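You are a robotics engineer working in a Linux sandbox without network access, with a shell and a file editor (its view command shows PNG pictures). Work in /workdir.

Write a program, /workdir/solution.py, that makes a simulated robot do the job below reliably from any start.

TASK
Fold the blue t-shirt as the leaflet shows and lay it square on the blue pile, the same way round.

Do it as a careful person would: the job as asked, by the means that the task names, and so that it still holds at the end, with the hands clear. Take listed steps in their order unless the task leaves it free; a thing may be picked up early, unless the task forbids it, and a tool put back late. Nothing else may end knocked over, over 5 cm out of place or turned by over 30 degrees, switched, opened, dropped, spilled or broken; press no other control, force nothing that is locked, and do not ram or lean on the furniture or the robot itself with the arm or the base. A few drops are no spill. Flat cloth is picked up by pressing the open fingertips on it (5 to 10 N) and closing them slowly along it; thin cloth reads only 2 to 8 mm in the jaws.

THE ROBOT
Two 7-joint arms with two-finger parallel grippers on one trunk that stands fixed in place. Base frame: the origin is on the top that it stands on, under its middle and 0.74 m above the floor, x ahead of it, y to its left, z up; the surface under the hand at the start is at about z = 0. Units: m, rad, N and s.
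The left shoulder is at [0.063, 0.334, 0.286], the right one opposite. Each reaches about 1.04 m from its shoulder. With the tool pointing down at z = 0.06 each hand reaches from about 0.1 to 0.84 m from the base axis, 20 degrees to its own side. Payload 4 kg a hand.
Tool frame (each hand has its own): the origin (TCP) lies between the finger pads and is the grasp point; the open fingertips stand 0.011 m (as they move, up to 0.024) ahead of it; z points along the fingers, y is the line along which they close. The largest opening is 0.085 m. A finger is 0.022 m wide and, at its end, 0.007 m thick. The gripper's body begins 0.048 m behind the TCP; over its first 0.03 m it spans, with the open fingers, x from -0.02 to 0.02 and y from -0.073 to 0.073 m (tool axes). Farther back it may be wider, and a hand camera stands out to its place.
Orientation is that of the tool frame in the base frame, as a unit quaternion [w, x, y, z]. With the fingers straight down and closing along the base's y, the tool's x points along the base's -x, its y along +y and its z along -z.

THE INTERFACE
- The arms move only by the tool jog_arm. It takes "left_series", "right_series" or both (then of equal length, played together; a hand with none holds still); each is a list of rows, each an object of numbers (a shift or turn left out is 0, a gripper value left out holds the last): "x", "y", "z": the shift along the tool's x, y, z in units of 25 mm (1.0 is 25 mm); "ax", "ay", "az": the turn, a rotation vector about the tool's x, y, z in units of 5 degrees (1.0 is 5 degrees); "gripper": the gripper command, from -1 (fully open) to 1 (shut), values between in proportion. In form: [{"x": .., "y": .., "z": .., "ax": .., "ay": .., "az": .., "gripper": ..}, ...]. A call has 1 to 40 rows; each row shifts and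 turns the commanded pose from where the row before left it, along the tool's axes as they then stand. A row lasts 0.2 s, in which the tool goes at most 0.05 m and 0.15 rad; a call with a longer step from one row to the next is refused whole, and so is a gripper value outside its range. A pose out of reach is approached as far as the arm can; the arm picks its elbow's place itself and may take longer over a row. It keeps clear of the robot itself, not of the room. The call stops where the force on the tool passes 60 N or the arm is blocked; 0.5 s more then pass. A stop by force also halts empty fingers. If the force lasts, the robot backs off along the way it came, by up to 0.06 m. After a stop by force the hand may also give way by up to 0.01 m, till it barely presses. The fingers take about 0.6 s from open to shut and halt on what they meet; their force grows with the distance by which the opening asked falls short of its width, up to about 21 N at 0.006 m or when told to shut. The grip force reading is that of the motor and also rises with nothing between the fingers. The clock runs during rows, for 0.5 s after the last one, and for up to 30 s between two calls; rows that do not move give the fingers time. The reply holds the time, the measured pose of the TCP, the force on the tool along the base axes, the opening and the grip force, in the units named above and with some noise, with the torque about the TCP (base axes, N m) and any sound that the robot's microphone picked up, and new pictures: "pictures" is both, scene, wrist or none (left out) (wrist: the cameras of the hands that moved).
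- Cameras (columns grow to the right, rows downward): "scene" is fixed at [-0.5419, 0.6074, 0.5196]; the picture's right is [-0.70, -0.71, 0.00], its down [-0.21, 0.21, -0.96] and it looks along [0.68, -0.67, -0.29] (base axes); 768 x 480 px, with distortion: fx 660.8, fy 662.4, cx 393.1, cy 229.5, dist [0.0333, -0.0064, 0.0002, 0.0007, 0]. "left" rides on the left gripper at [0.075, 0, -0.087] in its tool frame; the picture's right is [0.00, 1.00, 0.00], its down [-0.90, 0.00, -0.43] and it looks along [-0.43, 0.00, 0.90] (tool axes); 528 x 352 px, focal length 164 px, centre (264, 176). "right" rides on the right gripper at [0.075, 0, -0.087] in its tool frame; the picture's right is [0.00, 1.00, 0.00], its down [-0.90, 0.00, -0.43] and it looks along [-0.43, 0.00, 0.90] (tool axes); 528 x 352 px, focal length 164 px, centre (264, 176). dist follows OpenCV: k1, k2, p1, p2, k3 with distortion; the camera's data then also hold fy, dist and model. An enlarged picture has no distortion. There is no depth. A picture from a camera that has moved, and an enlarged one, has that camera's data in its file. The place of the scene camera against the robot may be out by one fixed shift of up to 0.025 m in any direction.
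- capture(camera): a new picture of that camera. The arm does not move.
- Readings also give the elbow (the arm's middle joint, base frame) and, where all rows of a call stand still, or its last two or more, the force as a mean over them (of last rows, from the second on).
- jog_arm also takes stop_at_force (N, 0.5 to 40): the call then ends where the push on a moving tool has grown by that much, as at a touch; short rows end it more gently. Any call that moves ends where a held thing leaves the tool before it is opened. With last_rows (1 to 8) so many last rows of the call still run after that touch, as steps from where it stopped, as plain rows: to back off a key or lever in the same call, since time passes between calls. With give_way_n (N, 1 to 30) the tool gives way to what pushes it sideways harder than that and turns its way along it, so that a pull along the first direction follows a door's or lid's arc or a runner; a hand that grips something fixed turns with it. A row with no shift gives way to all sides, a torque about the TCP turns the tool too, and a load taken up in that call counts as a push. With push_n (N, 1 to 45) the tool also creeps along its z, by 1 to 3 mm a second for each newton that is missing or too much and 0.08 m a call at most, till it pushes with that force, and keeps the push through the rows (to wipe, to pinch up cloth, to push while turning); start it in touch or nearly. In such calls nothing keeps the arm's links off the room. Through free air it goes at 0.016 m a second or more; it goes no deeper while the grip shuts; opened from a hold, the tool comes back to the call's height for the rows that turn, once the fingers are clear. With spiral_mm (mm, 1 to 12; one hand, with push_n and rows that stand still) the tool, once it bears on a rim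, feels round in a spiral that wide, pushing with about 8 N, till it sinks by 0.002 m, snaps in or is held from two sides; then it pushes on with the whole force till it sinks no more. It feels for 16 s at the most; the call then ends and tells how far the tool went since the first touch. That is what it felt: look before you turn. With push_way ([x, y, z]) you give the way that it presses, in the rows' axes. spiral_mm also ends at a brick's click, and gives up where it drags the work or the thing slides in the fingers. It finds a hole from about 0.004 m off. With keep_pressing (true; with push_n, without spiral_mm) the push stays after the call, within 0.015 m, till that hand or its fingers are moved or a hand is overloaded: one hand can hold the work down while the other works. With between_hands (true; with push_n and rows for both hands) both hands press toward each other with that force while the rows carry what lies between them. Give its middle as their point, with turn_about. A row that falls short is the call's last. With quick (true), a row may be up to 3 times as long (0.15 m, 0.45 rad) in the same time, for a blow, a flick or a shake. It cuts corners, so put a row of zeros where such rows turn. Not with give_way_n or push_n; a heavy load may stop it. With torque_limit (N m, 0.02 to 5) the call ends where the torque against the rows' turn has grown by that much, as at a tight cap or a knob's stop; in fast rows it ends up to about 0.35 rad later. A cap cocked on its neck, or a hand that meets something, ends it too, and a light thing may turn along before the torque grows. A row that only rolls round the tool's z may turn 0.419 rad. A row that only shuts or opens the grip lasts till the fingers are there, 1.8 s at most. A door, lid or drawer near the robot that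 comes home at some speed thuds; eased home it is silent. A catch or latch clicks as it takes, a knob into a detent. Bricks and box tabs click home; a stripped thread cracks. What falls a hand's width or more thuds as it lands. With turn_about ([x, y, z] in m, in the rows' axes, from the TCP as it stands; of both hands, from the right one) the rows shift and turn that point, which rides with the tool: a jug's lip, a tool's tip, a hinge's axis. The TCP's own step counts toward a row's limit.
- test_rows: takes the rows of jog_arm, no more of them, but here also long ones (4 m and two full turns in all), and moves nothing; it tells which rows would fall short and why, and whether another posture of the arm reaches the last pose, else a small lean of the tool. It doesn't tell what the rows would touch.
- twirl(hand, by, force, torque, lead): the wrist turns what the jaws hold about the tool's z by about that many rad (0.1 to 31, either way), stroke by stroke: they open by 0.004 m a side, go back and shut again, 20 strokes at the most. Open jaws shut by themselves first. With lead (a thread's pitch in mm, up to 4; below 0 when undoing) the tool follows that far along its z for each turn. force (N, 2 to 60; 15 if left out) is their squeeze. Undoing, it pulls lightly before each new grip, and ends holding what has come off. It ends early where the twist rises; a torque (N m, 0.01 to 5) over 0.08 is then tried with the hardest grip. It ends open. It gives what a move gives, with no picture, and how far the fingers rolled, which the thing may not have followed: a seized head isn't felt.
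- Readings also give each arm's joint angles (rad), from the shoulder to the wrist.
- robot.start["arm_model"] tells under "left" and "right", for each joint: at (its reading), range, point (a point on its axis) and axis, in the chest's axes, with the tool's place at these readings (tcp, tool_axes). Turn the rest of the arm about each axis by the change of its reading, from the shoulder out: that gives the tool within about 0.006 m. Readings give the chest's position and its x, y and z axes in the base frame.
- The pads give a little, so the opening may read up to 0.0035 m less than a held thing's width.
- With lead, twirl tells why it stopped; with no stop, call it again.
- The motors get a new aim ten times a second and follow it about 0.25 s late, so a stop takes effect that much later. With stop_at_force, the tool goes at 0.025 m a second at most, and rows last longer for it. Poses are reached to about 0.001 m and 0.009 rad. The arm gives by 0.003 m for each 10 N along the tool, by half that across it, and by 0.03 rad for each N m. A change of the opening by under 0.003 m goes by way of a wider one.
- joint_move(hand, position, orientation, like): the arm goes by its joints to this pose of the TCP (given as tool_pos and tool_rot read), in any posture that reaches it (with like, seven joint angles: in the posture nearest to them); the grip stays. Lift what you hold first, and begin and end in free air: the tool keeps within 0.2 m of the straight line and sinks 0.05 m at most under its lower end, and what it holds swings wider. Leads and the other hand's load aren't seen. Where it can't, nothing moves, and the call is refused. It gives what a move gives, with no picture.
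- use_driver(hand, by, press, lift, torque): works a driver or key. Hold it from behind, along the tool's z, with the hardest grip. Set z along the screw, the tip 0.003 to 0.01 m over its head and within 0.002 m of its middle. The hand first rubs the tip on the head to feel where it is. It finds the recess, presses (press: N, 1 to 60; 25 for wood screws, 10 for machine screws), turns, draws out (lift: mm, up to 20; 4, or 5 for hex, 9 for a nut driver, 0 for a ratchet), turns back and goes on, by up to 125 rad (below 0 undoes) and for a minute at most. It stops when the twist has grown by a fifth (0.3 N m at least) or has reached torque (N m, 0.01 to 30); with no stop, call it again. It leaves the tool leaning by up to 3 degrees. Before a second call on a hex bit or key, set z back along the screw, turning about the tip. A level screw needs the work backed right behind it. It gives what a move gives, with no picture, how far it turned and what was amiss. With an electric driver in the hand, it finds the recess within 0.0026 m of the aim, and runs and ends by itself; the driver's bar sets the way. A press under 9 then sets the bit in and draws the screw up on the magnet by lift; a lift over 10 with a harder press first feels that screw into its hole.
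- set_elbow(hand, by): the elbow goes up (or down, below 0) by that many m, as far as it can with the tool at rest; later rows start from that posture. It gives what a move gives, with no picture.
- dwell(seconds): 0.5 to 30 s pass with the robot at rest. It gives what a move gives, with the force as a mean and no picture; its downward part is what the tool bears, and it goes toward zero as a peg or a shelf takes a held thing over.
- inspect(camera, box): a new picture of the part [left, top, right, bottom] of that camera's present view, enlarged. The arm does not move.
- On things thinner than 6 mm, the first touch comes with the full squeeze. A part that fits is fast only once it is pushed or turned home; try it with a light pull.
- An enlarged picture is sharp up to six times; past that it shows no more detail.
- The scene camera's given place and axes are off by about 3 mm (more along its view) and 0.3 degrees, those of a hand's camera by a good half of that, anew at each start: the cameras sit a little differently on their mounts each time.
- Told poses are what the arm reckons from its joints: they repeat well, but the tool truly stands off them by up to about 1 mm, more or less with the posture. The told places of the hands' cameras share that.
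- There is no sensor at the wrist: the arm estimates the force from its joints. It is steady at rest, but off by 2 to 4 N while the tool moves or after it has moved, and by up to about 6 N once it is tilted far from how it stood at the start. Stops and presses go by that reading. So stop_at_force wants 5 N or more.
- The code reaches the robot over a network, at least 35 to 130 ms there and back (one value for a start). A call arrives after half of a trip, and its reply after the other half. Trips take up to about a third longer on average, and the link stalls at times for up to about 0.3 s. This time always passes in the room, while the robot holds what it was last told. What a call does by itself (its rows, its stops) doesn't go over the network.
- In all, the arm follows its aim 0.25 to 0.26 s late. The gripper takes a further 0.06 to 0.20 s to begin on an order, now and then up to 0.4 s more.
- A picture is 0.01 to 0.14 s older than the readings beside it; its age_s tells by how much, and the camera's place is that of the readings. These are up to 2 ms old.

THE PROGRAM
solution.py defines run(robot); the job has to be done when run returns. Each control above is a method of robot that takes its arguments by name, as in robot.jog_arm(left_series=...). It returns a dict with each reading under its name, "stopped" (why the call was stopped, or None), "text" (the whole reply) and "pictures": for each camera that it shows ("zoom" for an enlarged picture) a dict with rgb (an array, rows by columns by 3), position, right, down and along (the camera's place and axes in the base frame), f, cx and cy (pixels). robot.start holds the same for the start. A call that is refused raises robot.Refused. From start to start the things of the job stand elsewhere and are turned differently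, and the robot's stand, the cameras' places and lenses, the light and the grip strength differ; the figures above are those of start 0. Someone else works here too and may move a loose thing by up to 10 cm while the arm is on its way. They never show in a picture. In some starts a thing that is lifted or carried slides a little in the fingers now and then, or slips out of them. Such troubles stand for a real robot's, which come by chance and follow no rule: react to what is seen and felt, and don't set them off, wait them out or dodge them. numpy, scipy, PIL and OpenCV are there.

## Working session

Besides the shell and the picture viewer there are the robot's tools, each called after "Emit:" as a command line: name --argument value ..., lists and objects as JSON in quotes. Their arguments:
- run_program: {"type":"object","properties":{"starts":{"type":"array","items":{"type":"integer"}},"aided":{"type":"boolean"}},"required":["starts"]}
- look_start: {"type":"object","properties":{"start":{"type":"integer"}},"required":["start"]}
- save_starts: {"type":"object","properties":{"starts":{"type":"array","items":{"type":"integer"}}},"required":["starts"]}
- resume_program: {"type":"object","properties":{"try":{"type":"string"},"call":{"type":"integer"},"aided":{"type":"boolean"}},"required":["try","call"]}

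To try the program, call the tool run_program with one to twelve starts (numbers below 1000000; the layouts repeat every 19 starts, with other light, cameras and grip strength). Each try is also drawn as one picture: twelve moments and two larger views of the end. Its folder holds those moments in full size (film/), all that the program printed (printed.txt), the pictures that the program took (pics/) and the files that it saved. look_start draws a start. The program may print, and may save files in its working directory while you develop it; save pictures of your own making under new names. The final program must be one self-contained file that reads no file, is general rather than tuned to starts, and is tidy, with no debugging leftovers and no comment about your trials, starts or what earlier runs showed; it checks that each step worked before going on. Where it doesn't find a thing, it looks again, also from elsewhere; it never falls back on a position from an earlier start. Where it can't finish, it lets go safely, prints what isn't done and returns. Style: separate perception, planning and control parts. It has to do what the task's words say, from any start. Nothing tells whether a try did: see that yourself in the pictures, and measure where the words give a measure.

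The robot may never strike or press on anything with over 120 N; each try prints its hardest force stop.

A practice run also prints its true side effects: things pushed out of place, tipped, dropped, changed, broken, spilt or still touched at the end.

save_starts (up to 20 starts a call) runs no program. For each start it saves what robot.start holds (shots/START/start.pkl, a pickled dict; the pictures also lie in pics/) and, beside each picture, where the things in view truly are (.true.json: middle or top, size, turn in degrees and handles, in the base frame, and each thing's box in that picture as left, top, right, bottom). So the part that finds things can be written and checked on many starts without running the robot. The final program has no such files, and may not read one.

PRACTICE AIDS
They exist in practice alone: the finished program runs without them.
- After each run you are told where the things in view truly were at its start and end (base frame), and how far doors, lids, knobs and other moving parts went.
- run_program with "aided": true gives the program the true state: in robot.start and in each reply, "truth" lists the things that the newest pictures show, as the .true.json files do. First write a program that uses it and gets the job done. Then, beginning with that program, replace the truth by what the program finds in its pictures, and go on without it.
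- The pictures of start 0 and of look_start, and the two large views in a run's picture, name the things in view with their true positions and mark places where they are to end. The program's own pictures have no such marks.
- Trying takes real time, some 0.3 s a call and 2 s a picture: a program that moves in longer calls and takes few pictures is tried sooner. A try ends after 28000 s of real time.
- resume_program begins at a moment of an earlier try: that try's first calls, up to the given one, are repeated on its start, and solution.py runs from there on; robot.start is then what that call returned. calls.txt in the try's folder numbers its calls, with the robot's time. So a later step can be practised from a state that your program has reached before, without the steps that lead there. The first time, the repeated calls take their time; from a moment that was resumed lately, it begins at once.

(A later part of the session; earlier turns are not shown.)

```bash
cd /workdir && cat src/d_strokes.py
```

```text
# ======================================================================================================================
# Planning: strokes
# ======================================================================================================================

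APPROACH = .115
MARGIN = .02
SAFE_STRAIN = .75


@dataclass
class Pinch:
    """A hold on an edge of the cloth. One finger pins it, `bite` inside the edge; the other sweeps in from `clear` outside.

    `thickness` is that of the pressed cloth and `floor` the height of what it lies on. `run` is the way along the edge that
    ends up pointing to the other hand.
    """
    edge: np.ndarray
    inward: np.ndarray
    bite: float = .022
    clear: float = .006
    thickness: float = .002
    floor: float = 0.
    run: np.ndarray = None

    @property
    def gap(self):
        return self.bite + self.clear

    @property
    def held(self):
        """The place of the cloth that ends up at the shut fingertips."""
        return self.edge + self.inward * self.bite

    @property
    def height(self):
        return self.floor + .7 * self.thickness

    @property
    def lean(self):
        """The lean of the wrist that sets the outer finger on the floor while the inner one is on the cloth."""
        return -self.inward * self.thickness / (self.gap + FINGER_THICKNESS)


@dataclass
class Track:
    """The way of one hand's shut fingertips, with the hand's turn since the pinch and the lean of its wrist."""
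    tips: np.ndarray
    turned: np.ndarray
    lean: np.ndarray


class Stroke:
    """One move of the cloth with one hand or both, from the pinches to the release.

    `tracks` gives the ideal tracks for a batch of settings. `starts` are settings to begin the search from, and `scales`
    tell how far a setting may stray for one unit of cost. `play` tells the same, in degrees, for the hand at the pinch, on
    the way and at the release: its yaw, its lean along the fingers' width and its lean along their closing line. The fingers
    let go by `opening` and go on by `parting` as they draw back. With `widest`, the hands find their span by feel. A hold that
    has caught all layers keeps the fingers at least `full_hold` apart. A `rough` stroke is worth finishing with one hand.
    `calm` is the cost of a radian of joint motion between two poses.
    """
    pinches = ()
    starts = np.zeros((1, 0))
    scales = np.zeros(0)
    play = ((8, 10, 1.5), (8, 15, 20), (6, 12, 10))
    phases = ()
    speed = .15
    opening = .05
    parting = 0.
    widest = None
    full_hold = 0.
    rough = False
    calm = 0.

    def tracks(self, settings):
        raise NotImplementedError

    def faults(self, settings, tracks, room):
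        """What speaks against the settings for the cloth's sake."""
        return np.zeros((len(settings), 0))

    def collar_angle(self, settings, before):
        """Where the collar will point after the stroke; None if that cannot be told."""
        return before


@dataclass
class Plan:
    """For each hand: its pinch, its first posture and its poses. These run from over the pinch to clear of the cloth."""
    stroke: Stroke
    settings: np.ndarray
    pinches: dict
    postures: dict
    poses: dict
    cost: float
    strain: float
    mode: np.ndarray
    freedom: np.ndarray

    @property
    def safe(self):
        return self.strain < SAFE_STRAIN

    @property
    def price(self):
        return self.cost + 30 * self.strain + 200 * (not self.safe)


class Planner:
    """Bends a stroke's ideal tracks as little as it can till both arms can follow them freely."""
    PER_HAND = 10
    # For each round of the search: how many options stay in it, and how hard strains count.
    ROUNDS = ((24, .7), (16, .7), (12, .7), (10, 1.5), (8, 1.5), (6, 1.5), (6, 3), (5, 3), (4, 3), (4, 6), (3, 6), (2, 6), (2, 6),
              (1, 6))
    ROUGH_ROUNDS = ((12, .7), (7, .7), (5, 1.5), (3, 1.5), (3, 3), (2, 3), (2, 6), (1, 6), (1, 6))

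    def __init__(self, arms, room):
        self.arms, self.room, self.stiffness = arms, room, 1.
        self.random = np.random.default_rng(0)
        self.shunned, self.reached = set(), None

    def shun(self, plan):
        """Keeps the searches off a way of holding that the arms could not carry out."""
        self.shunned.add((type(plan.stroke), tuple(plan.mode)))

    def plan(self, stroke):
        """The best plan of a few searches."""
        plans = []
        for scatter in (0., .8, 1.3):
            plans.append(self.search(stroke, scatter=scatter))
            if plans[-1].price < 50:
                break
        return min(plans, key=lambda plan: plan.price)

    def refit(self, plan, at, postures):
        """A begun plan, fitted anew from its pose numbered `at` on, where the arms truly stand in `postures`."""
        self.reached = at, postures
        fresh = self.search(plan.stroke, plan)
        self.reached = None
        for hand in HANDS:
            fresh.poses[hand][:at], fresh.postures[hand][:at] = plan.poses[hand][:at], plan.postures[hand][:at]
        return fresh

    def search(self, stroke, begun=None, scatter=0., rounds=ROUNDS):
        """Tries both ways to share the pinches and both sides for each camera, and refines the most promising."""
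        modes = list(itertools.product((0, 1), repeat=3))
        options = list(itertools.product(stroke.starts, [m for m in modes if (type(stroke), m) not in self.shunned] or modes))
        free = np.ones(2 * self.PER_HAND + len(stroke.scales))
        if begun:
            options = [(begun.settings - begun.freedom[2 * self.PER_HAND:] * stroke.scales, begun.mode)]
            free[:4] = free[self.PER_HAND:self.PER_HAND + 4] = 0
        starts, modes = np.array([start for start, _ in options]), np.array([mode for _, mode in options])
        x = free * self.random.normal(0, scatter, (len(modes), len(free))) + (begun.freedom if begun else 0.)
        self.stiffness = rounds[0][1]
        costs = (self.judge(stroke, starts, modes, x)[0] ** 2).sum(1)
        for staying, self.stiffness in rounds:
            best = np.argsort(costs)[:staying]
            starts, modes, x = starts[best], modes[best], x[best]
            x, costs = self.improve(stroke, starts, modes, x, free)
        best = [np.argmin(costs)]
        _, strain, settings, poses, postures = self.judge(stroke, starts[best], modes[best], x[best])
        log('plan', type(stroke).__name__, '%.1f %.2f' % (costs.min(), strain.max()))  #D
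        return Plan(stroke, settings[0], dict(zip(HANDS[::1 - 2 * modes[best[0], 0]], stroke.pinches)),
                    {hand: postures[hand][0] for hand in HANDS},
                    {hand: list(zip(poses[hand][0][0], poses[hand][1][0])) for hand in HANDS},
                    costs.min(), strain.max(), modes[best[0]], x[best[0]])

    def improve(self, stroke, starts, modes, x, free):
        """One Levenberg-Marquardt step for every option."""
        def residuals(trials):
            repeats = trials.shape[1]
            found = self.judge(stroke, starts.repeat(repeats, 0), modes.repeat(repeats, 0), trials.reshape(-1, size))[0]
            return found.reshape(len(x), repeats, -1)

        size, nudge = x.shape[1], .02
        found = residuals(x[:, None] + nudge * np.eye(size + 1, size, -1))
        slopes = np.clip((found[:, 1:] - found[:, :1]) / nudge, -200, 200) * free[:, None]
        normal, gradient = slopes @ slopes.swapaxes(1, 2), slopes @ found[:, 0, :, None]
        steps = [np.zeros_like(x)]
        for damping, share in ((0, 1), (0, .5), (0, .15), (5, 1), (40, 1), (400, 1), (4000, 1)):
            step = -np.linalg.solve(normal + np.diag(damping + 1 - free), gradient)[..., 0]
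            steps.append(share * step / np.maximum(np.abs(step).max(1, keepdims=True) / 1.5, 1))
        trials = x[:, None] + np.stack(steps, 1)
        costs = (residuals(trials) ** 2).sum(2)
        return trials[np.arange(len(x)), costs.argmin(1)], costs.min(1)

    def judge(self, stroke, starts, modes, x):
        """Residuals of a batch of candidates. A strain of 1 stands for a touch or a joint at its stop."""
        settings = starts + x[:, 2 * self.PER_HAND:] * stroke.scales
        tracks = stroke.tracks(settings)
        poses, firsts, leaps = {}, {}, []
        at, reached = self.reached or (-1, None)
        for k, (hand, arm) in enumerate(self.arms.items()):
            own = x[:, k * self.PER_HAND:(k + 1) * self.PER_HAND]
            idle, role = np.divmod(modes[:, 0] ^ k, len(tracks))
            position, rotation = poses[hand] = self.hand_poses(stroke, tracks, role, modes[:, 1 + k], own[:, 1:])
            position[idle > 0], rotation[idle > 0] = REST[hand]
            if reached:
                place, axes = arm.pose(reached[hand])
                leaps += [(position[:, at] - place) / .05, (rotation[:, at] - axes).reshape(len(x), -1) / .25]
                position[:, :at + 1], rotation[:, :at + 1] = place, axes
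                firsts[hand] = np.tile(reached[hand], (len(x), 1))
            else:
                firsts[hand] = arm.posture(position[:, 0], rotation[:, 0], .6 * own[:, 0])
        postures, strains = self.follow(firsts, poses)
        strains = strains[..., at + 1:]
        crossed = np.maximum(poses['right'][0][:, [0, -1], 1] - poses['left'][0][:, [0, -1], 1], 0) / .1
        if stroke.calm:
            leaps += [stroke.calm * np.diff(postures[hand], axis=1).reshape(len(x), -1) for hand in HANDS]
        residuals = np.hstack([x, self.stiffness * strains.reshape(len(x), -1), crossed, *leaps,
                               stroke.faults(settings, tracks, self.room)])
        return residuals, strains, settings, poses, postures

    def follow(self, firsts, poses):
        """The postures in which the arms follow batches of poses, and the strains on the way."""
        postures, centres, strains = {}, {}, []
        for hand in HANDS:
            arm, (position, rotation) = self.arms[hand], poses[hand]
            aim, q = arm.within_reach(position, rotation), [firsts[hand]]
            for t in range(1, aim.shape[1]):
                nearer = (q[-1] + arm.step(q[-1], aim[:, t], rotation[:, t])) / 2
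                for _ in range(2):
                    nearer = arm.step(nearer, aim[:, t], rotation[:, t])
                q.append(nearer)
            q = postures[hand] = np.stack(q, 1)
            centres[hand] = arm.spheres(q)
            strains += [*(1 - self.room.gaps(centres[hand]) / MARGIN), (arm.stretch(position, rotation) - .982) / .02,
                        *np.moveaxis(1 - arm.room_in_joints(q) / JOINT_MARGINS, -1, 0)]
        strains.append(1 - between(centres['left'], centres['right']) / MARGIN)
        return postures, np.maximum(np.stack(strains, 1), 0)

    def is_free(self, postures, paths):
        """Whether the hands can go from these postures through these lists of poses; a hand without one stays."""
        count, poses = max(map(len, paths.values())), {}
        for hand in HANDS:
            now = self.arms[hand].pose(postures[hand])
            poses[hand] = [np.array(part)[None] for part in zip(now, *paths.get(hand, [now] * count))]
        strains = self.follow({hand: postures[hand][None] for hand in HANDS}, poses)[1]
        return bool(np.all(strains <= np.maximum(strains[..., :1] + .1, 1.1)))

    @staticmethod
    def hand_poses(stroke, tracks, role, camera_side, freedom):
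        """TCP positions and rotations of the hand that takes the pinch numbered `role`."""
        def own(name, *shape):
            both = [np.broadcast_to(getattr(track, name), (len(role), len(stroke.phases)) + shape) for track in tracks]
            return np.stack(both)[role, np.arange(len(role))]

        blend = np.maximum(1 - np.abs(np.array(stroke.phases)[:, None] - np.arange(3)), 0)
        knots = freedom.reshape(-1, 3, 3) * np.array(stroke.play) * DEG
        knots[:, 1:, 0] += knots[:, :1, 0]
        extra = blend @ knots
        first = np.array([bearing(pinch.inward) for pinch in stroke.pinches])[role] + math.pi * (camera_side - .5)
        yaw = first[:, None] + own('turned') + extra[..., 0]
        side = heading(yaw)
        lean = own('lean', 2) + blend[:, :1] * np.array([pinch.lean for pinch in stroke.pinches])[role, None]
        rotation = tool_frame(yaw, lean + extra[..., 1:2] * side + extra[..., 2:] * left_of(side))
        corner = FINGER_WIDTH / 2 * np.abs(rotation[..., 2, :1])
        position = own('tips', 3) - TIP * rotation[..., 2] + UP * corner
        over = position[:, :1] - APPROACH * rotation[:, :1, :, 2]
        onward = raised(unit(np.diff(own('tips', 3)[:, -2:, :2], axis=1)), 0.)
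        off = position[:, -1:] - .04 * rotation[:, -1:, :, 2] + stroke.parting * onward
        rotation = rotation[:, [0, *range(len(stroke.phases)), -1, -1]]
        return np.concatenate([over, position, off, off - .06 * rotation[:, -1:, :, 2] + .01 * UP], 1), rotation


class Fold(Stroke):
    """Carries an edge over a crease. `crease` has its first axis pointing the way that the edge goes."""

    def __init__(self, pinches, crease, lean, landing, pull):
        self.pinches = pinches
        share = np.linspace(0, 1, 9)
        self.phases = 2 * share
        self.ideal = []
        middle = np.mean([crease.local(pinch.held)[1] for pinch in pinches])
        for pinch in pinches:
            radius, side = crease.local(pinch.held) * (-1, 1)
            ahead, arch = -radius * np.cos(math.pi * share), np.sin(math.pi * share)
            height = pinch.height + (landing - pinch.height) * share + min(radius + .006, .78 * radius + .018) * arch
            side = side + np.sign(side - middle) * pull * np.minimum(4 * share, 1)
            self.ideal.append(Track(raised(crease.world(np.stack([ahead, side], -1)), height), 0 * share,
                                    lean * share[:, None] * crease.along))

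    def tracks(self, settings):
        return self.ideal


class Drag(Stroke):
    """Draws the cloth along by an edge, as from the frame `source` to the frame `target`."""
    SLACK = .011
    speed, opening, parting, calm = .06, .036, .015, 4.5

    def __init__(self, pinches, source, target):
        self.pinches, self.phases = pinches, np.linspace(0, 2, 5)
        share = np.array([0, .1, .5, .8, 1])
        self.ideal = []
        for pinch in pinches:
            way = target.world(source.local(pinch.held)) - pinch.held - self.SLACK * pinch.inward
            tips = raised(pinch.held + share[:, None] * way, pinch.height + .01 * np.sign(share))
            self.ideal.append(Track(tips, share * wrap(target.angle - source.angle), -35 * DEG * share[:, None] * pinch.inward))

    def tracks(self, settings):
        return self.ideal


class Lay(Stroke):
    """Lifts the cloth by two pinches till it hangs free, and draws it down flat with the hands going ahead of it.

    The settings are where the middle between the hands ends, how far the line between them turns, the way of the hands (1 to
    the left of the line from the first pinch to the second, -1 to its right), the detour that they make in carrying, how far
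< truncated lines 310-337 >
...  def tracks(self, settings):
        def ramp(before, count):
            return np.clip((np.arange(len(self.phases)) - before) / count, 0, 1)

        rise, carry, sink = ramp(0, self.RISE), ramp(self.RISE - 1, self.CARRY), ramp(self.RISE + self.CARRY, self.SINK)
        first, second = self.pinches[0].held, self.pinches[1].held
        end = self.end(settings)
        steps, *columns = np.array(self.descent()).T
        behind, height, sliding, taut = (np.interp(sink * self.SINK, steps, column) for column in columns)
        behind, height = behind + settings[:, 6:7] * sliding, self.floor + height
        height = self.pinches[0].height * (1 - rise) + height * rise
        middle = (first + second) / 2 * (1 - carry[:, None]) + (end.origin - behind[..., None] * end.along) * carry[:, None]
        middle = middle + settings[:, None, 4:6] * np.sin(math.pi * carry)[:, None]
        turned = settings[:, 2:3] * carry
        spread = ramp(self.RISE + self.CARRY - 1, 1) if self.widest else rise
        span = length(second - first) * (1 - spread) + self.span * spread * taut
        ahead = heading(self.line + turned + settings[:, 3:4] * math.pi / 2)
        tracks = []
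        for pinch, sign, lean in zip(self.pinches, (-1, 1), settings.T[7:, :, None]):
            twist = 0 if pinch.run is None else wrap(bearing(sign * (first - second)) - bearing(pinch.run))
            trailing = np.maximum(-lean, 0) * sink
            tips = raised(middle + sign * span[:, None] / 2 * heading(self.line + turned) - .03 * trailing[..., None] * ahead,
                          height + .035 * trailing)
            tracks.append(Track(tips, turned + twist * rise, (15 * DEG * (rise - sink) + lean * sink)[..., None] * ahead))
        return tracks

    def faults(self, settings, tracks, room):
        """The cloth has to hang clear in front of the robot, to come down on free table and to be let go off the pile."""
        first, second = (track.tips[:, self.RISE:] for track in tracks)
        top = np.linspace(first, second, 5, axis=-2)
        hanging = top[:, :self.CARRY + 1, ::2] - self.drop * UP
        faults = [(.02 - room.distances(hanging).min(0)) / .04, (.06 - top[..., 0].min(-1)) / .02,
                  (.1 - length(top[..., None, :2] - COLUMNS).min((-1, -2))) / .015, (.6 * self.slide - settings[:, 6]) / .008]
        if self.footprint is not None:
            faults += [(.015 - room.free_table(self.end(settings).world(self.footprint))) / .015,
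                       (.07 - room.pile.distance(top[:, -1, ::4])) / .01]
        return np.maximum(np.hstack([fault.reshape(len(settings), -1) for fault in faults]), 0)


class Shake(Lay):
    """Lays crumpled cloth out near `place` by two of its tips; the hands find by feel how far apart they can go."""
    play = ((25, 14, 4), (35, 25, 35), (25, 20, 2))
    drop, landing, widest = .44, .02, .42

    def __init__(self, pinches, place, ways=(1, -1), span=.28):
        span = max(length(pinches[0].edge - pinches[1].edge), span)
        self.footprint = np.array([(-back * self.drop, side * (span + back * .12)) for back in np.linspace(0, 1, 6)
                                   for side in np.linspace(-.5, .5, 5)])
        super().__init__(pinches, span, Frame(place.world((SHIRT_LENGTH, 0)), place.angle), ways, (.04, .04, .3))

    def collar_angle(self, settings, before):
        return None


class ShoulderLay(Lay):
    """Lays the shirt near `place` by its shoulders, with the same face up."""
    play = ((15, 12, 3), (30, 25, 35), (20, 20, 2))
    drop, landing, widest = .4, .016, .3
    footprint = SHIRT_SPOTS - (.36, 0)

    def __init__(self, shoulders, place):
        pinches = [Pinch(*shoulder, bite=.028, thickness=.003) for shoulder in shoulders]
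        span = max(length(pinches[0].held - pinches[1].held), .24)
        super().__init__(pinches, span, Frame(place.world((.36, 0)), place.angle), (-1,), (.04, .04, .3))

    def collar_angle(self, settings, before):
        return self.end(settings).angle[0]


class HemLay(Lay):
    """Lays the shirt face down on `place` by the corners of its hem, or only somewhere near if it need not be `exact`."""
    drop, widest = SHIRT_LENGTH - .019, HEM_WIDTH - .025

    def __init__(self, frame, corners, face_up, place, edge=None, exact=True):
        pinches = []
        for side, corner in zip((-1, 1), corners):
            spot = corner - (.016 if exact else .045) * side * frame.across
            pinches.append(Pinch(edge(spot, -frame.along) if edge else spot, frame.along, run=-side * frame.across))
        if not exact:
            self.widest, self.footprint = self.widest - .058, (.02, 0) - SHIRT_SPOTS
        super().__init__(pinches, self.widest, Frame(place.world((.02, 0)), place.angle + math.pi), (-1 if face_up else 1,),
                         (.006, .006, .03) if exact else (.04, .04, .3))

    def collar_angle(self, settings, before):
        return self.end(settings).angle[0] + math.pi


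class TurnOver(Lay):
    """Lays the folded shirt on the pile by its crease. A wrist that cannot get ahead of its fingers there trails behind."""
    BITE, SPAN = .031, .125
    speed, slide, lean, opening, full_hold, rough = .22, .03, 35 * DEG, .04, .0046, False

    def __init__(self, packet, pile, edge=None):
        frame, half = packet.frame, packet.size[0] / 2
        pinches = [Pinch(edge(spot, -frame.along) if edge else spot, frame.along, self.BITE, .008, .003)
                   for spot in frame.world([(-half, -self.SPAN / 2), (-half, self.SPAN / 2)])]
        self.drop, self.floor = 2 * half - self.BITE + .005, pile.top
        end = Frame(pile.frame.world((self.BITE - half - .014, 0)), pile.frame.angle + math.pi)
        super().__init__(pinches, 1.03 * self.SPAN, end, (-1,), (.02, .003, .015))
        ways = [(0, 1, 1)] + [(short, *leans) for short in (0, -.04) for leans in ((-1.2, 1), (1, -1.2))]
        self.starts = np.array([(short, *start[1:7], *self.lean * np.array(leans))
                                for start in self.starts for short, *leans in ways])

    def descent(self):
        """The shirt is let down beside the pile and drawn in over its edge, which smooths the hanging layers shut.

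        The hands come down in an arc about that edge, so that the cloth pulls on it only lightly.
        """
        return [(0, self.drop + .03, self.drop + .02, 1, 1), (1, self.drop + .015, self.drop - .04, 1, 1),
                (2, self.drop - .02, self.drop - .06, 0, 1), (4, .11, .098, 0, 1), (5, .078, .06, 0, 1), (6, .04, .028, 0, 1),
                (self.SINK, 0, self.landing, 0, .99)]

    def faults(self, settings, tracks, room):
        short, trailing = settings[:, :1], np.minimum(settings[:, 7:], 0)
        return np.hstack([super().faults(settings, tracks, room), 4 * np.tanh(short / .015), short / .012, 4 * trailing])


# ======================================================================================================================
# Planning: the leaflet's steps as strokes
# ======================================================================================================================

# Where the hands need room on each side of the shirt, to lay it and to fold it.
LAY_SPOTS = (0, .14), (.41, .15)
FOLD_SPOTS = (.02, .14), (.31, .19), (.41, .07), (0, .07)


def shake_out(cloth, tips, place, face_down=True):
    """Lays the cloth out by two tips. For it to come `face_down`, what is on top stays on top unless it shows the print."""
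    bulk = np.sign(Frame(tips[0][0], bearing(tips[1][0] - tips[0][0])).local(cloth.middle)[1])
    ways = [bulk if cloth.sun_showing > .1 else -bulk] if face_down else (1, -1)
    return Shake([Pinch(*tip, bite=.028, thickness=.003) for tip in tips], place, ways)


def side_fold(frame, long, side, edge=None):
    """Folds in the side toward `side` of the frame's second axis. `edge` finds the cloth's edge; without it, it is ideal."""
    outward = side * frame.across
    spots = frame.world([(.025, side * .15), (long - .085, side * .17)])
    pinches = [Pinch(edge(spot, outward) if edge else spot, -outward) for spot in spots]
    low, high = frame.world([(s, side * half_width(s)) for s in (0, long)])
    return Fold(pinches, Frame(low, bearing(-side * left_of(high - low))), 25 * DEG, .012, .004)


def tuck(frame, s, w):
    """Folds in what sticks out to (s, w). A sleeve that lay under the body sticks out a little and turns about its seam."""
    side, out = np.sign(w), abs(w) - half_width(s)
    pinch = Pinch(frame.world((s, w)), -side * frame.across, min(out, .022))
    crease = .05 if .2 < s < .35 and out < .055 else min(half_width(s) - .014, abs(w) - pinch.bite - .01)
    return Fold([pinch], Frame(frame.world((s, side * crease)), bearing(pinch.inward)), 25 * DEG, .02, 0.)


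def hem_fold(frame, long, edge=None):
    """Folds the hem up till it is just short of the collar."""
    spots = frame.world([(0, -.064), (0, .064)])
    pinches = [Pinch(edge(spot, -frame.along) if edge else spot, frame.along, thickness=.003) for spot in spots]
    return Fold(pinches, Frame(frame.world(((long - .016) / 2, 0)), frame.angle), 35 * DEG, .022, .004)


def square_up(frame, packet, pile):
    """Draws the folded shirt square on the pile, by the point of its crease from which the rest trails to its place.

    None if that would take a push.
    """
    half, shift = packet.size[0] / 2, frame.local(pile.frame.origin)
    gyration = length(packet.size) ** 2 / 14
    aside = (-half * shift[1] - gyration * wrap(pile.frame.angle - frame.angle)) / min(shift[0], -.006)
    spot = -half, np.clip(aside, -.06, .06)
    if frame.local(pile.frame.world(spot))[0] > -half - .006:
        return None
    return Drag([Pinch(frame.world(spot), frame.along, .024, .012, .003, pile.top + .007)], frame, pile.frame)


def take_back(frame, pile, place):
    """Lifts a shirt off the pile by its shoulders, so that it falls open, and lays it on the table."""
    spots = frame.world([(pile.size[0] / 2 - .008, w) for w in (-.06, .06)])
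    return Shake([Pinch(spot, -frame.along, .03, .012, .003, pile.top + .006) for spot in spots], place, span=.12)


def tip_pairs(cloth, room):
    tips = [tip for tip in cloth.tips() if room.distances(raised(tip[0] + .02 * tip[1], .06)).min() > .035]
    return list(itertools.combinations(tips, 2))


def plan_shake(planner, cloth, stage, left_at=()):
    """A plan to take the cloth by two tips far apart; of open cloth, by two that lie along one side.

    Tips that the hands have just `left_at` would hang as before, so others go first.
    """
    def worth(pair):
        across = Frame(pair[0][0], bearing(pair[1][0] - pair[0][0])).local(cloth.outline)[:, 1]
        again = sum(length(tip - spot) < .07 for tip, _ in pair for spot in left_at)
        return length(pair[0][0] - pair[1][0]) - 1.5 * (cloth.area > .06) * min(across.max(), -across.min()) - .08 * again ** 2

    pairs = tip_pairs(cloth, planner.room)
    worths = np.array([worth(pair) for pair in pairs]) + planner.random.normal(0, .012 * len(left_at), len(pairs))
    plans = []
    for number in np.argsort(-worths)[:20]:
        plan = planner.plan(shake_out(cloth, pairs[number], stage))
        price = plan.price
        if price > 150:
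            plan = planner.plan(shake_out(cloth, pairs[number], stage, face_down=False))
            price = plan.price + 120
        if plan.price < 180:
            plans.append((price - 2000 * worths[number], number, plan))
            if price < 80 or len(plans) > 3:
                break
    return min(plans)[2] if plans else None


def shoulder_lays(shirt, place, stage, room):
    """Lays by the shoulders, if these can be told. The last is for a shirt that cannot be turned so far at once."""
    halfway, _ = roomiest_place(room, place.angle + wrap(shirt.frame.angle - place.angle) / 2, LAY_SPOTS)
    return [ShoulderLay(shirt.shoulders, goal) for goal in (place, stage, halfway) if shirt.hem_shows or shirt.shoulders_show]


def hem_lays(shirt, place):
    """Lays by the hem, if that can be told."""
    return [HemLay(shirt.frame, shirt.hem_corners, shirt.face_up, place, shirt.cloth.edge, exact)
            for exact in (True, False) if shirt.hem_shows]


def roomiest_place(room, angle, spots):
    """The frame, turned by `angle`, in which the spread shirt and hands at `spots` on both its sides have the most room."""
    x, y = np.meshgrid(np.arange(.1, .45, .01), np.arange(-.25, .25, .01))
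    frames = Frame(np.stack([x.ravel(), y.ravel()], -1)[:, None] - SHIRT_LENGTH / 2 * heading(angle), angle)
    pinches = frames.world([(s, sign * w) for sign in (-1, 1) for s, w in spots])
    cloth = np.maximum(.02 - room.free_table(frames.world(SHIRT_SPOTS)), 0) / np.where(np.abs(SHIRT_SPOTS[:, 1]) > .18, .025, .01)
    hands = np.maximum(.1 - room.distances(raised(pinches, .1)).min(0), 0) / .04
    cramped = np.maximum(.27 - length(pinches[:, :, None] - COLUMNS).min(-1), 0) / .06
    costs = (cloth ** 2).sum(1) + (hands ** 2 + cramped ** 2).sum(1) * 4 / len(spots)
    return Frame(frames.origin[costs.argmin(), 0], angle), costs.min()


def cheapest_place(planner, angles, spots, strokes):
    """Of the roomiest places at these angles, the one whose `strokes` suit the arms best."""
    places = []
    for place, price in sorted((roomiest_place(planner.room, angle, spots) for angle in angles), key=lambda found: found[1])[:10]:
        for stroke in strokes(place):
            if not places or price < min(places)[0]:
                price += planner.search(stroke, rounds=Planner.ROUGH_ROUNDS).price
        places.append((price, len(places), place))
        log('place', round(place.angle / DEG), place.world((.216, 0)), price)  #D
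    return min(places)[2]


def ideal_hem_lay(source, place):
    return HemLay(source, source.world([(0, -HEM_WIDTH / 2), (0, HEM_WIDTH / 2)]), False, place)


def choose_place(planner):
    """Where to spread the shirt so that all of its folds and the way to the pile suit the arms."""
    def strokes(place):
        packet = Pile(Frame(place.world((SHIRT_LENGTH - pile.size[0] / 2, 0)), place.angle), pile.size, 0.)
        return (side_fold(place, SHIRT_LENGTH, -1), side_fold(place, SHIRT_LENGTH, 1), hem_fold(place, SHIRT_LENGTH),
                TurnOver(packet, pile), ideal_hem_lay(place, place))

    pile = planner.room.pile
    return cheapest_place(planner, pile.frame.angle + np.arange(140, 321, 10) * DEG, FOLD_SPOTS, strokes)


def choose_stage(planner, cloth, place):
    """Where to shake the shirt out so that it can be laid from there on its place."""
    def strokes(stage):
        return shake_out(cloth, tips, stage), ideal_hem_lay(stage, place)

    tips = max(tip_pairs(cloth, planner.room), key=lambda pair: length(pair[0][0] - pair[1][0]), default=None)
    return cheapest_place(planner, np.arange(0, 360, 20) * DEG, LAY_SPOTS, strokes) if tips else place
```

```bash
cd /workdir && cat dev/tl.py dev/meas.py | head -70; python dev/tl.py 040_start275; ls runs/040_start275/pics | grep png | sed -n 1,60p | tr '\n' ' '
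```

```text
# table looks of a run, top-down:  tl.py 038_start238 [from to] 
exec(open('/workdir/dev/pl.py').read()); exec(open('/workdir/dev/pic.py').read())
fs=zooms('runs/'+sys.argv[1],False)
if len(sys.argv)>2: fs=fs[int(sys.argv[2]):int(sys.argv[3])]
ims=[]; px=int(sys.argv[4]) if len(sys.argv)>4 else 300
for f in fs:
    p=pic(f); g=np.linspace(.36,-.36,px)
    P=np.stack(np.meshgrid(g,g,indexing='ij'),-1)+(.28,0)
    im=np.ascontiguousarray(sample(p,p['rgb'],raised(P,0.)))
    cv2.putText(im,f[-12:-9],(3,14),0,.5,(255,0,0),1); ims.append(im)
grid(ims,1800//px)
print(len(fs))
# last picture over the pile of each run (or given pngs): outline in the true pile's frame
exec(open('/workdir/dev/pl.py').read()); exec(open('/workdir/dev/pic.py').read())
fs=sum([[a] if a.endswith('png') else [zooms(r,True)[-1] for r in sorted(glob.glob('runs/%s*'%a))] for a in sys.argv[1:]],[]); ims=[]; px=400
for f in fs:
    n=int(f.split('start')[1].split('/')[0]); p=pic(f); F=true_pile(n)
    v=TopView(p,F.origin,.25,.075); ring=max(v.garments(),key=area); l=F.local(ring); pts=F.local(v.points[v.inside(ring)])
    sh,pr=v.find_print(v.inside(ring)); B,size=box_round(ring,F.angle)
    e=np.r_[l[:,0].max()-.1145,-l[:,0].min()-.1145,l[:,1].max()-.0945,-l[:,1].min()-.0945]
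    print(n,f[-12:-9],'edges(collar,crease,left,right)',(e*1000).round(),'size-pile',((size-(.229,.189))*1000).round(),'fill %.2f'%(area(ring)/size.prod()),'box %.0f'%(wrap(B.angle-F.angle)/DEG),*(('print %.0f'%(wrap(pr.angle-F.angle)/DEG),(F.local(pr.origin)*1000).round()) if pr else ()))
    g=np.linspace(.17,-.17,px); im=np.ascontiguousarray(sample(p,p['rgb'],raised(F.world(np.stack(np.meshgrid(g,g,indexing='ij'),-1)),.075)))
    to=lambda l:np.round((.17-np.array(l)[:,::-1])/.34*(px-1)).astype(np.int32); sq=np.array([(1,1),(1,-1),(-1,-1),(-1,1)])
    cv2.polylines(im,[to(sq*(.1145,.0945))],True,(255,0,0),1); cv2.polylines(im,[to(sq*(.1395,.1195))],True,(0,160,0),1)
    cv2.putText(im,'%d/%s'%(n,f[-12:-9]),(3,14),0,.5,(255,0,0),1); ims.append(im)
grid(ims,4)
27
000_left.png 000_right.png 000_scene.png 006_left.png 007_right.png 009_zoom.png 021_left.png 022_zoom.png 028_left.png 029_left.png 030_right.png 031_right.png 046_left.png 047_right.png 054_left.png 055_zoom.png 060_left.png 061_left.png 062_right.png 063_right.png 074_left.png 075_right.png 083_left.png 084_zoom.png 089_left.png 090_left.png 091_right.png 092_right.png 097_left.png 098_right.png 105_left.png 106_zoom.png 111_left.png 112_left.png 113_right.png 114_right.png 120_left.png 121_right.png 128_left.png 129_zoom.png 134_left.png 135_left.png 136_right.png 137_right.png 142_left.png 143_right.png 150_left.png 151_zoom.png 153_zoom.png 154_right.png 155_zoom.png 156_right.png 157_zoom.png 158_right.png 163_left.png 164_zoom.png 169_left.png 170_left.png 171_right.png 172_right.png 
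```

View /workdir/pics/m.png

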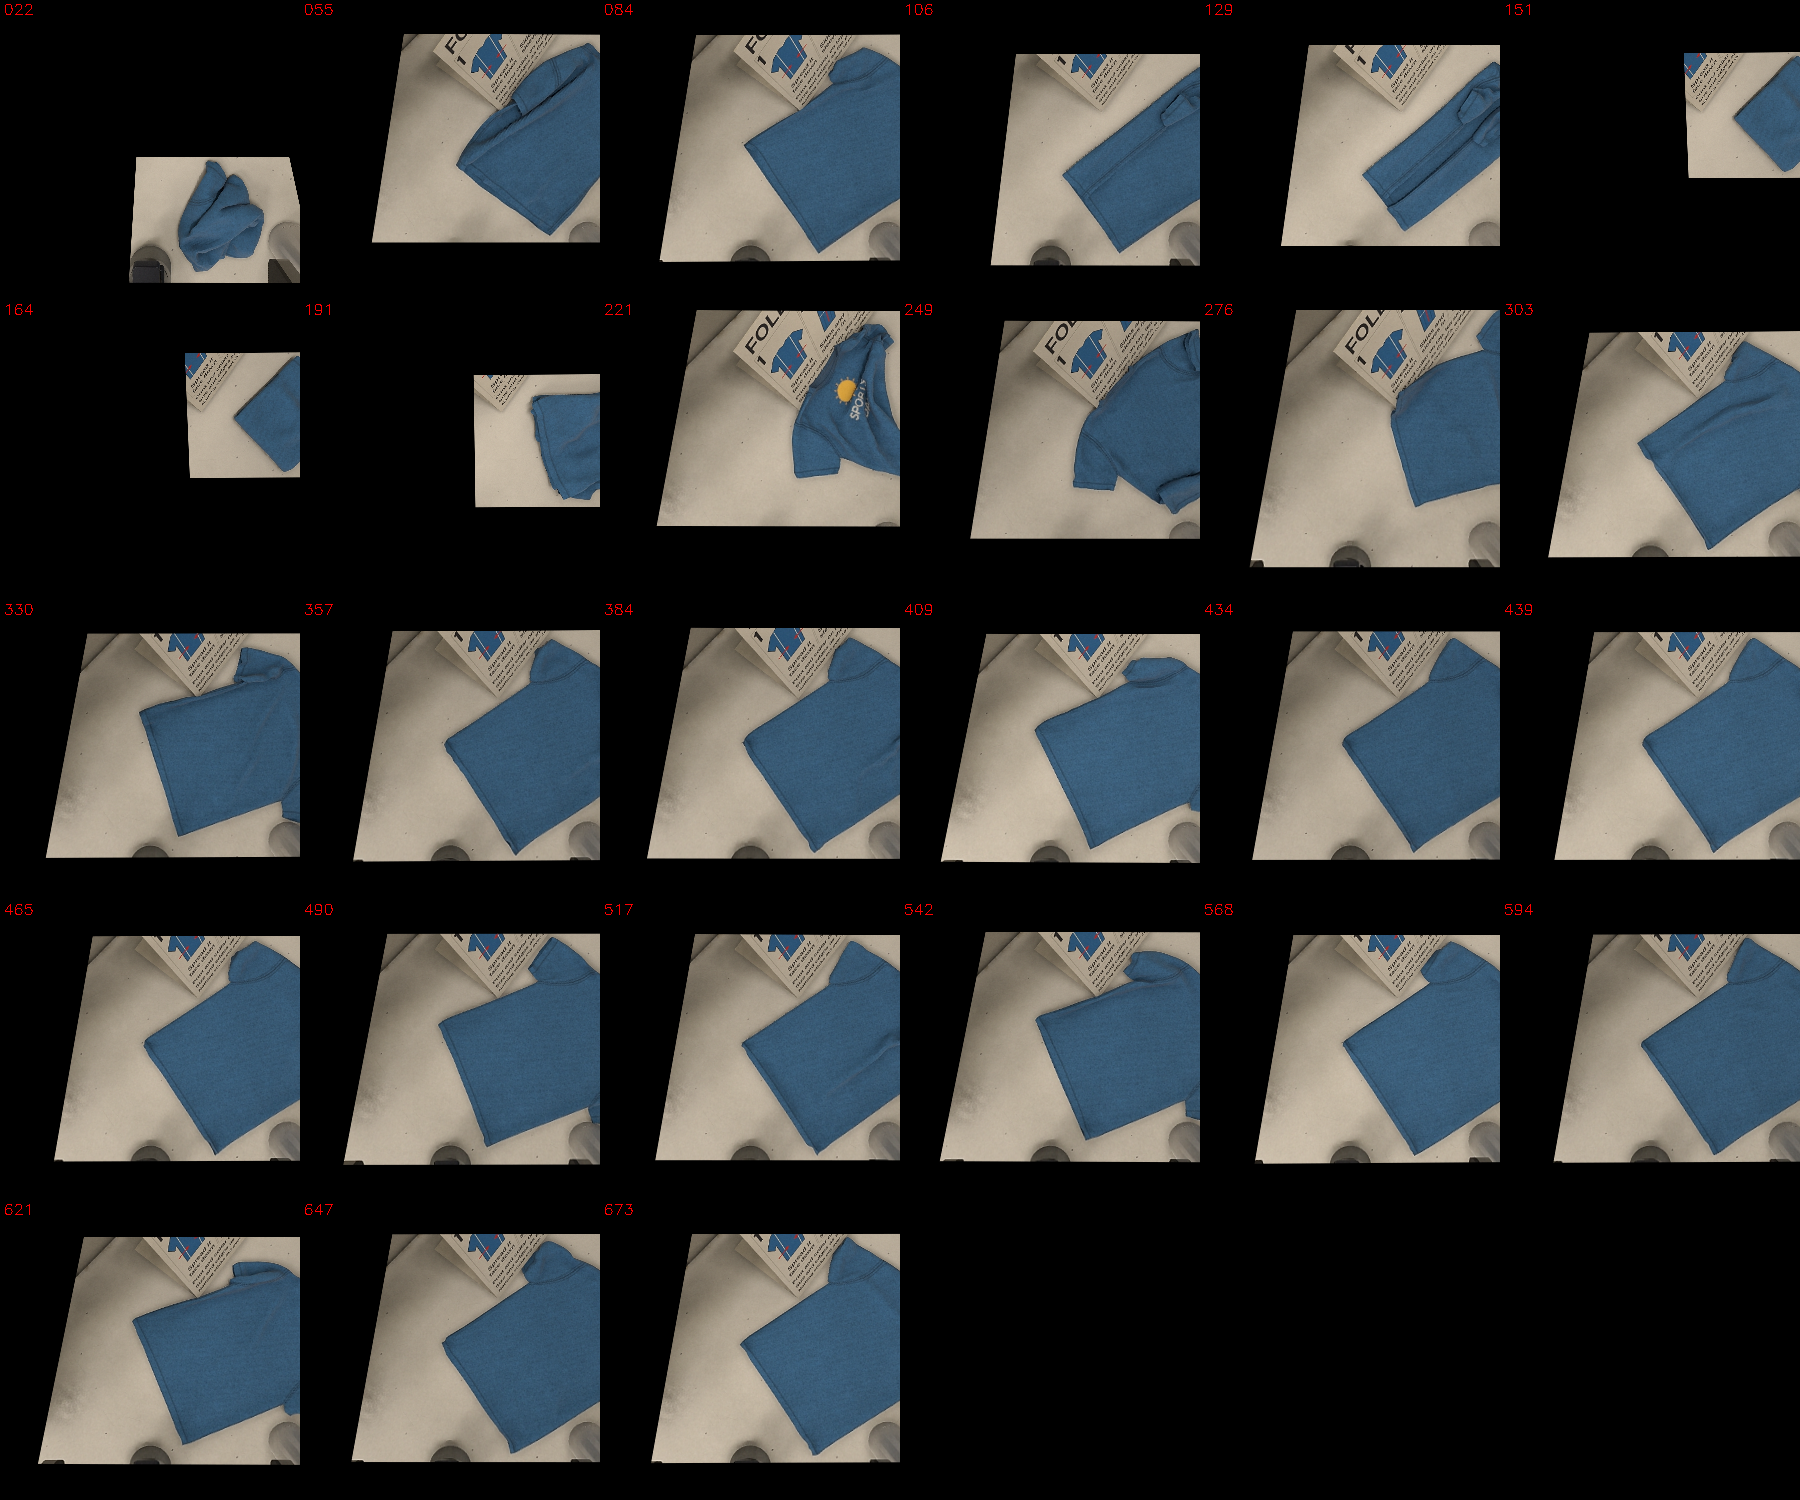

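```bash
cd /workdir && sed -i 's/+(.28,0)/+(.3,float(os.environ.get("Y",0)))/' dev/tl.py && Y=-.3 python dev/tl.py 040_start275 0 18 300; grep -n "place\|wall\|leaflet" runs/040_start275/log.txt | head -40 | cut -c1-140
```

```text
18
5:[5 t21 r20] leaflet [0.543, -0.243, 0.981] 1.6
6:[5 t21 r23] wall 189.733 [0.699, 0.715] 0.439
7:[5 t21 r23] wall 101.536 [0.715, -0.699] 0.987
23:[13 t32 r62] place 302 [0.27, -0.25] 159.399
29:[13 t32 r87] place 262 [0.22, -0.08] 195.898
34:[13 t32 r104] place 292 [0.27, -0.25] 413.966
40:[13 t32 r129] place 252 [0.23, -0.06] 179.813
46:[13 t32 r153] place 312 [0.27, -0.25] 185.764
52:[13 t32 r177] place 272 [0.23, -0.11] 178.541
54:[13 t32 r180] place 242 [0.24, -0.02] 377.998
56:[13 t32 r182] place 232 [0.26, 0.02] 486.89
59:[13 t32 r187] place 282 [0.23, -0.05] 367.576
62:[13 t32 r191] place 322 [0.25, -0.21] 361.632
70:[17 t63 r225] place 120 [0.24, -0.21] 2430.319
73:[17 t63 r239] place 300 [0.26, -0.24] 61.753
75:[17 t63 r247] place 140 [0.21, -0.18] 595.195
77:[17 t63 r256] place 240 [0.23, -0.03] 132.567
80:[17 t63 r273] place 80 [0.22, -0.02] 546.328
82:[17 t63 r282] place 260 [0.21, -0.06] 387.567
84:[17 t63 r290] place 60 [0.24, -0.01] 78.946
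87:[17 t63 r304] place 320 [0.24, -0.2] 112.811
89:[17 t63 r312] place 280 [0.26, -0.24] 66.044
91:[17 t63 r318] place 100 [0.26, -0.22] 362.899
```

View /workdir/pics/m.png

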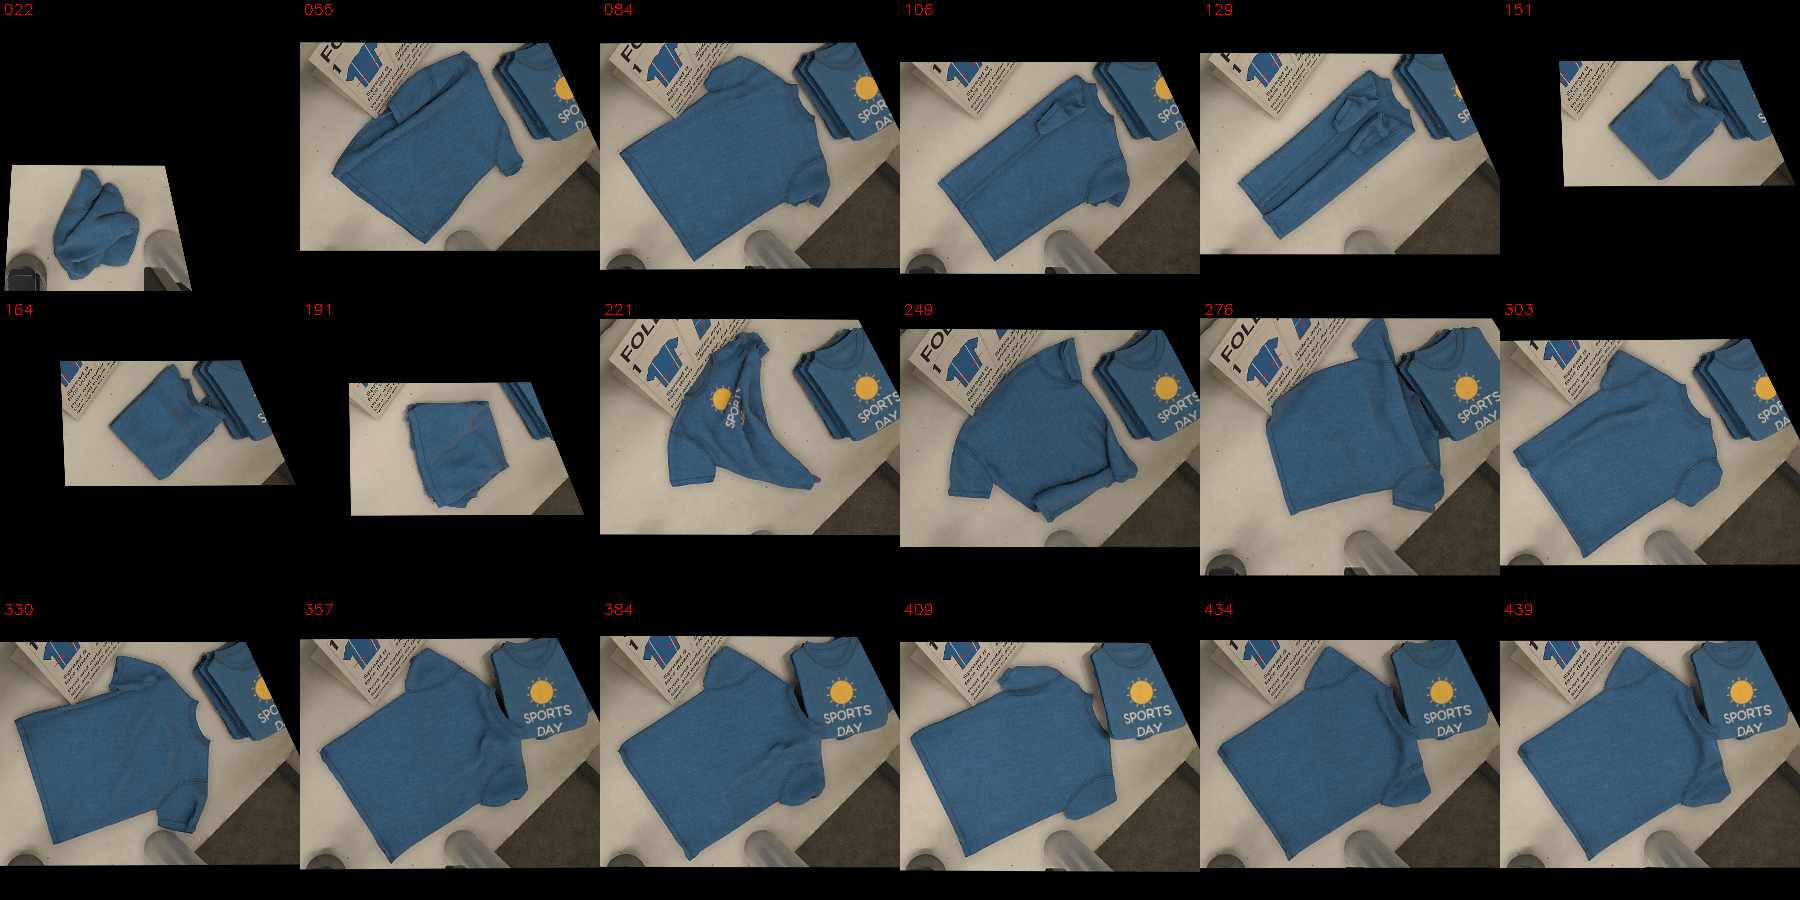

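```bash
cd /workdir && sed -n 95,136p src/a_geometry.py; grep -n "class Room" -A62 src/c_arms.py
```

```text
        offset = np.asarray(world, float)[..., :2] - self.origin
        return np.stack([(offset * self.along).sum(-1), (offset * self.across).sum(-1)], -1)


def outside(*faces):
    """The signed distance from a box-like body, given the signed distances from its faces."""
    faces = np.stack(np.broadcast_arrays(*faces))
    return np.sqrt((np.maximum(faces, 0) ** 2).sum(0)) + np.minimum(faces.max(0), 0)


def area(ring):
    """The area of a closed polygon, positive if it runs counter-clockwise."""
    return (left_of(ring) * np.roll(ring, -1, 0)).sum() / 2


def resampled(ring, step):
    """Evenly spaced points on a closed polygon."""
    ring = np.vstack([ring, ring[:1]])
    run = np.r_[0, np.cumsum(length(np.diff(ring, axis=0)))]
    marks = np.linspace(0, run[-1], max(int(run[-1] / step), 8), endpoint=False)
    return np.stack([np.interp(marks, run, ring[:, k]) for k in (0, 1)], -1)


# ======================================================================================================================
# The things of the job
# ======================================================================================================================

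# One half of the flat shirt's outline, from the hem round the sleeve to the collar.
HALF_SHIRT = np.array([(0, .155), (.255, .155), (.24, .18), (.296, .225), (.385, .14), (.416, .056), (.432, .044), (.426, .02)])
SHIRT = np.vstack([HALF_SHIRT * (1, -1), HALF_SHIRT[::-1]])
SHIRT_SPOTS = np.vstack([resampled(SHIRT, .05), list(itertools.product(np.arange(.06, .4, .075), (-.08, 0, .08)))])
SHIRT_LENGTH, HEM_WIDTH, COLLAR_WIDTH, NECK_TO_SUN, NECK_TO_HEM = .432, .31, .09, .11, .41
# The leaflet's depth, width and height as it stands, and the lean of its card.
LEAFLET_SIZE = (.193, .42, .265)
LEAFLET_LEAN = 28 * DEG


def half_width(s):
    """Where the sides are folded. The strip tapers toward the hem, so that the hem half lies hidden in the folded shirt."""
    return .083 + .036 * s


131:class Room:
132-    """What stands round the work. A wall is its outward normal and its distance from the origin."""
133-    walls: list = field(default_factory=list)
134-    leaflet: Frame = None
135-    pile: Pile = None
136-
137-    def distances(self, points):
138-        """The distance of the points from each obstacle, with the obstacles along the first axis."""
139-        points = np.atleast_2d(points)
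140-        x, y, z = (np.ascontiguousarray(points[..., k]) for k in range(3))
141-        found = []
142-        for start, end, radius in TRUNK:
143-            dx, dy, dz = x - start[0], y - start[1], z - start[2]
144-            run, rise = end[0] - start[0], end[2] - start[2]
145-            share = np.clip((dx * run + dz * rise) / (run ** 2 + rise ** 2), 0, 1)
146-            found.append(np.sqrt((dx - share * run) ** 2 + dy ** 2 + (dz - share * rise) ** 2) - radius)
147-        found = [np.min(found, 0)] + [offset - x * normal[0] - y * normal[1] for normal, offset in self.walls]
148-        if self.leaflet:
149-            depth, width, height = LEAFLET_SIZE
150-            back, side = np.moveaxis(self.leaflet.local(points), -1, 0)
151-            front = z * math.sin(LEAFLET_LEAN) - back * math.cos(LEAFLET_LEAN)
152-            found.append(outside(np.maximum(front, back - depth), np.abs(side) - width / 2, z - height))
153-        if self.pile:
154-            found.append(self.pile.distance(points))
155-        return np.array(found)
156-
157-    def free_table(self, points):
158-        """How far points of the table are from what stands on it, and from where it may end by the robot's feet."""
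159-        normal = self.walls[0][0]
160-        return np.min([self.distances(raised(points, .02)).min(0), points @ normal - (COLUMNS @ normal).min() + .04,
161-                       points[..., 0] + .02], 0)
162-
163-    def gaps(self, centres):
164-        """The least gap between an arm's spheres and each obstacle, the table last."""
165-        gaps = self.distances(centres) - RADII
166-        gaps[1:] -= STRAY
167-        if self.pile:
168-            gaps[-1, ..., 0] += .015
169-        table = centres[..., 1:, 2] - RADII[1:] + .012
170-        return np.concatenate([gaps.min(-1), table.min(-1)[None]])
171-
172-
173-class Roadmap:
174-    """Free postures of one arm, to be joined by straight lines of its joints. The first is its start, the second its goal."""
175-
176-    def __init__(self, arm, room, known, count, clearance, random):
177-        def moved(postures, shifts, turns):
178-            joints, _, rotation = arm.frames(postures)
179-            position, rotation = joints[:, 7] + shifts, turn(turns) @ rotation
180-            postures = postures + random.normal(0, .8 * length(turns)[:, None], postures.shape)
181-            for _ in range(3):
182-                postures = arm.step(postures, arm.within_reach(position, rotation), rotation)
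183-            return postures
184-
185-        self.arm, self.room, self.clearance = arm, room, clearance
186-        first, second = known[random.integers(len(known), size=(2, 8 * count))]
187-        share = random.uniform(-1, .8, (len(first), 1)) + random.normal(0, .2, first.shape)
188-        spread = random.uniform(.03, .2, (len(first), 1))
189-        scattered = moved(first + np.clip(share, 0, 1) * (second - first), spread * random.normal(.7 * UP, 1, (len(first), 3)),
190-                          1.5 * spread * random.normal(0, 1, (len(first), 3)))
191-        lifted = [moved(known[:2], lift * UP, np.zeros((2, 3))) for lift in (.07, .16, .3)]
192-        vias = np.clip(np.vstack([known[2:], *lifted, scattered]), arm.low + JOINT_MARGINS, arm.high - JOINT_MARGINS)
193-        self.postures = np.vstack([known[:2], vias[(self.gaps(arm.spheres(vias)) > clearance).all(0)][:count]])
```

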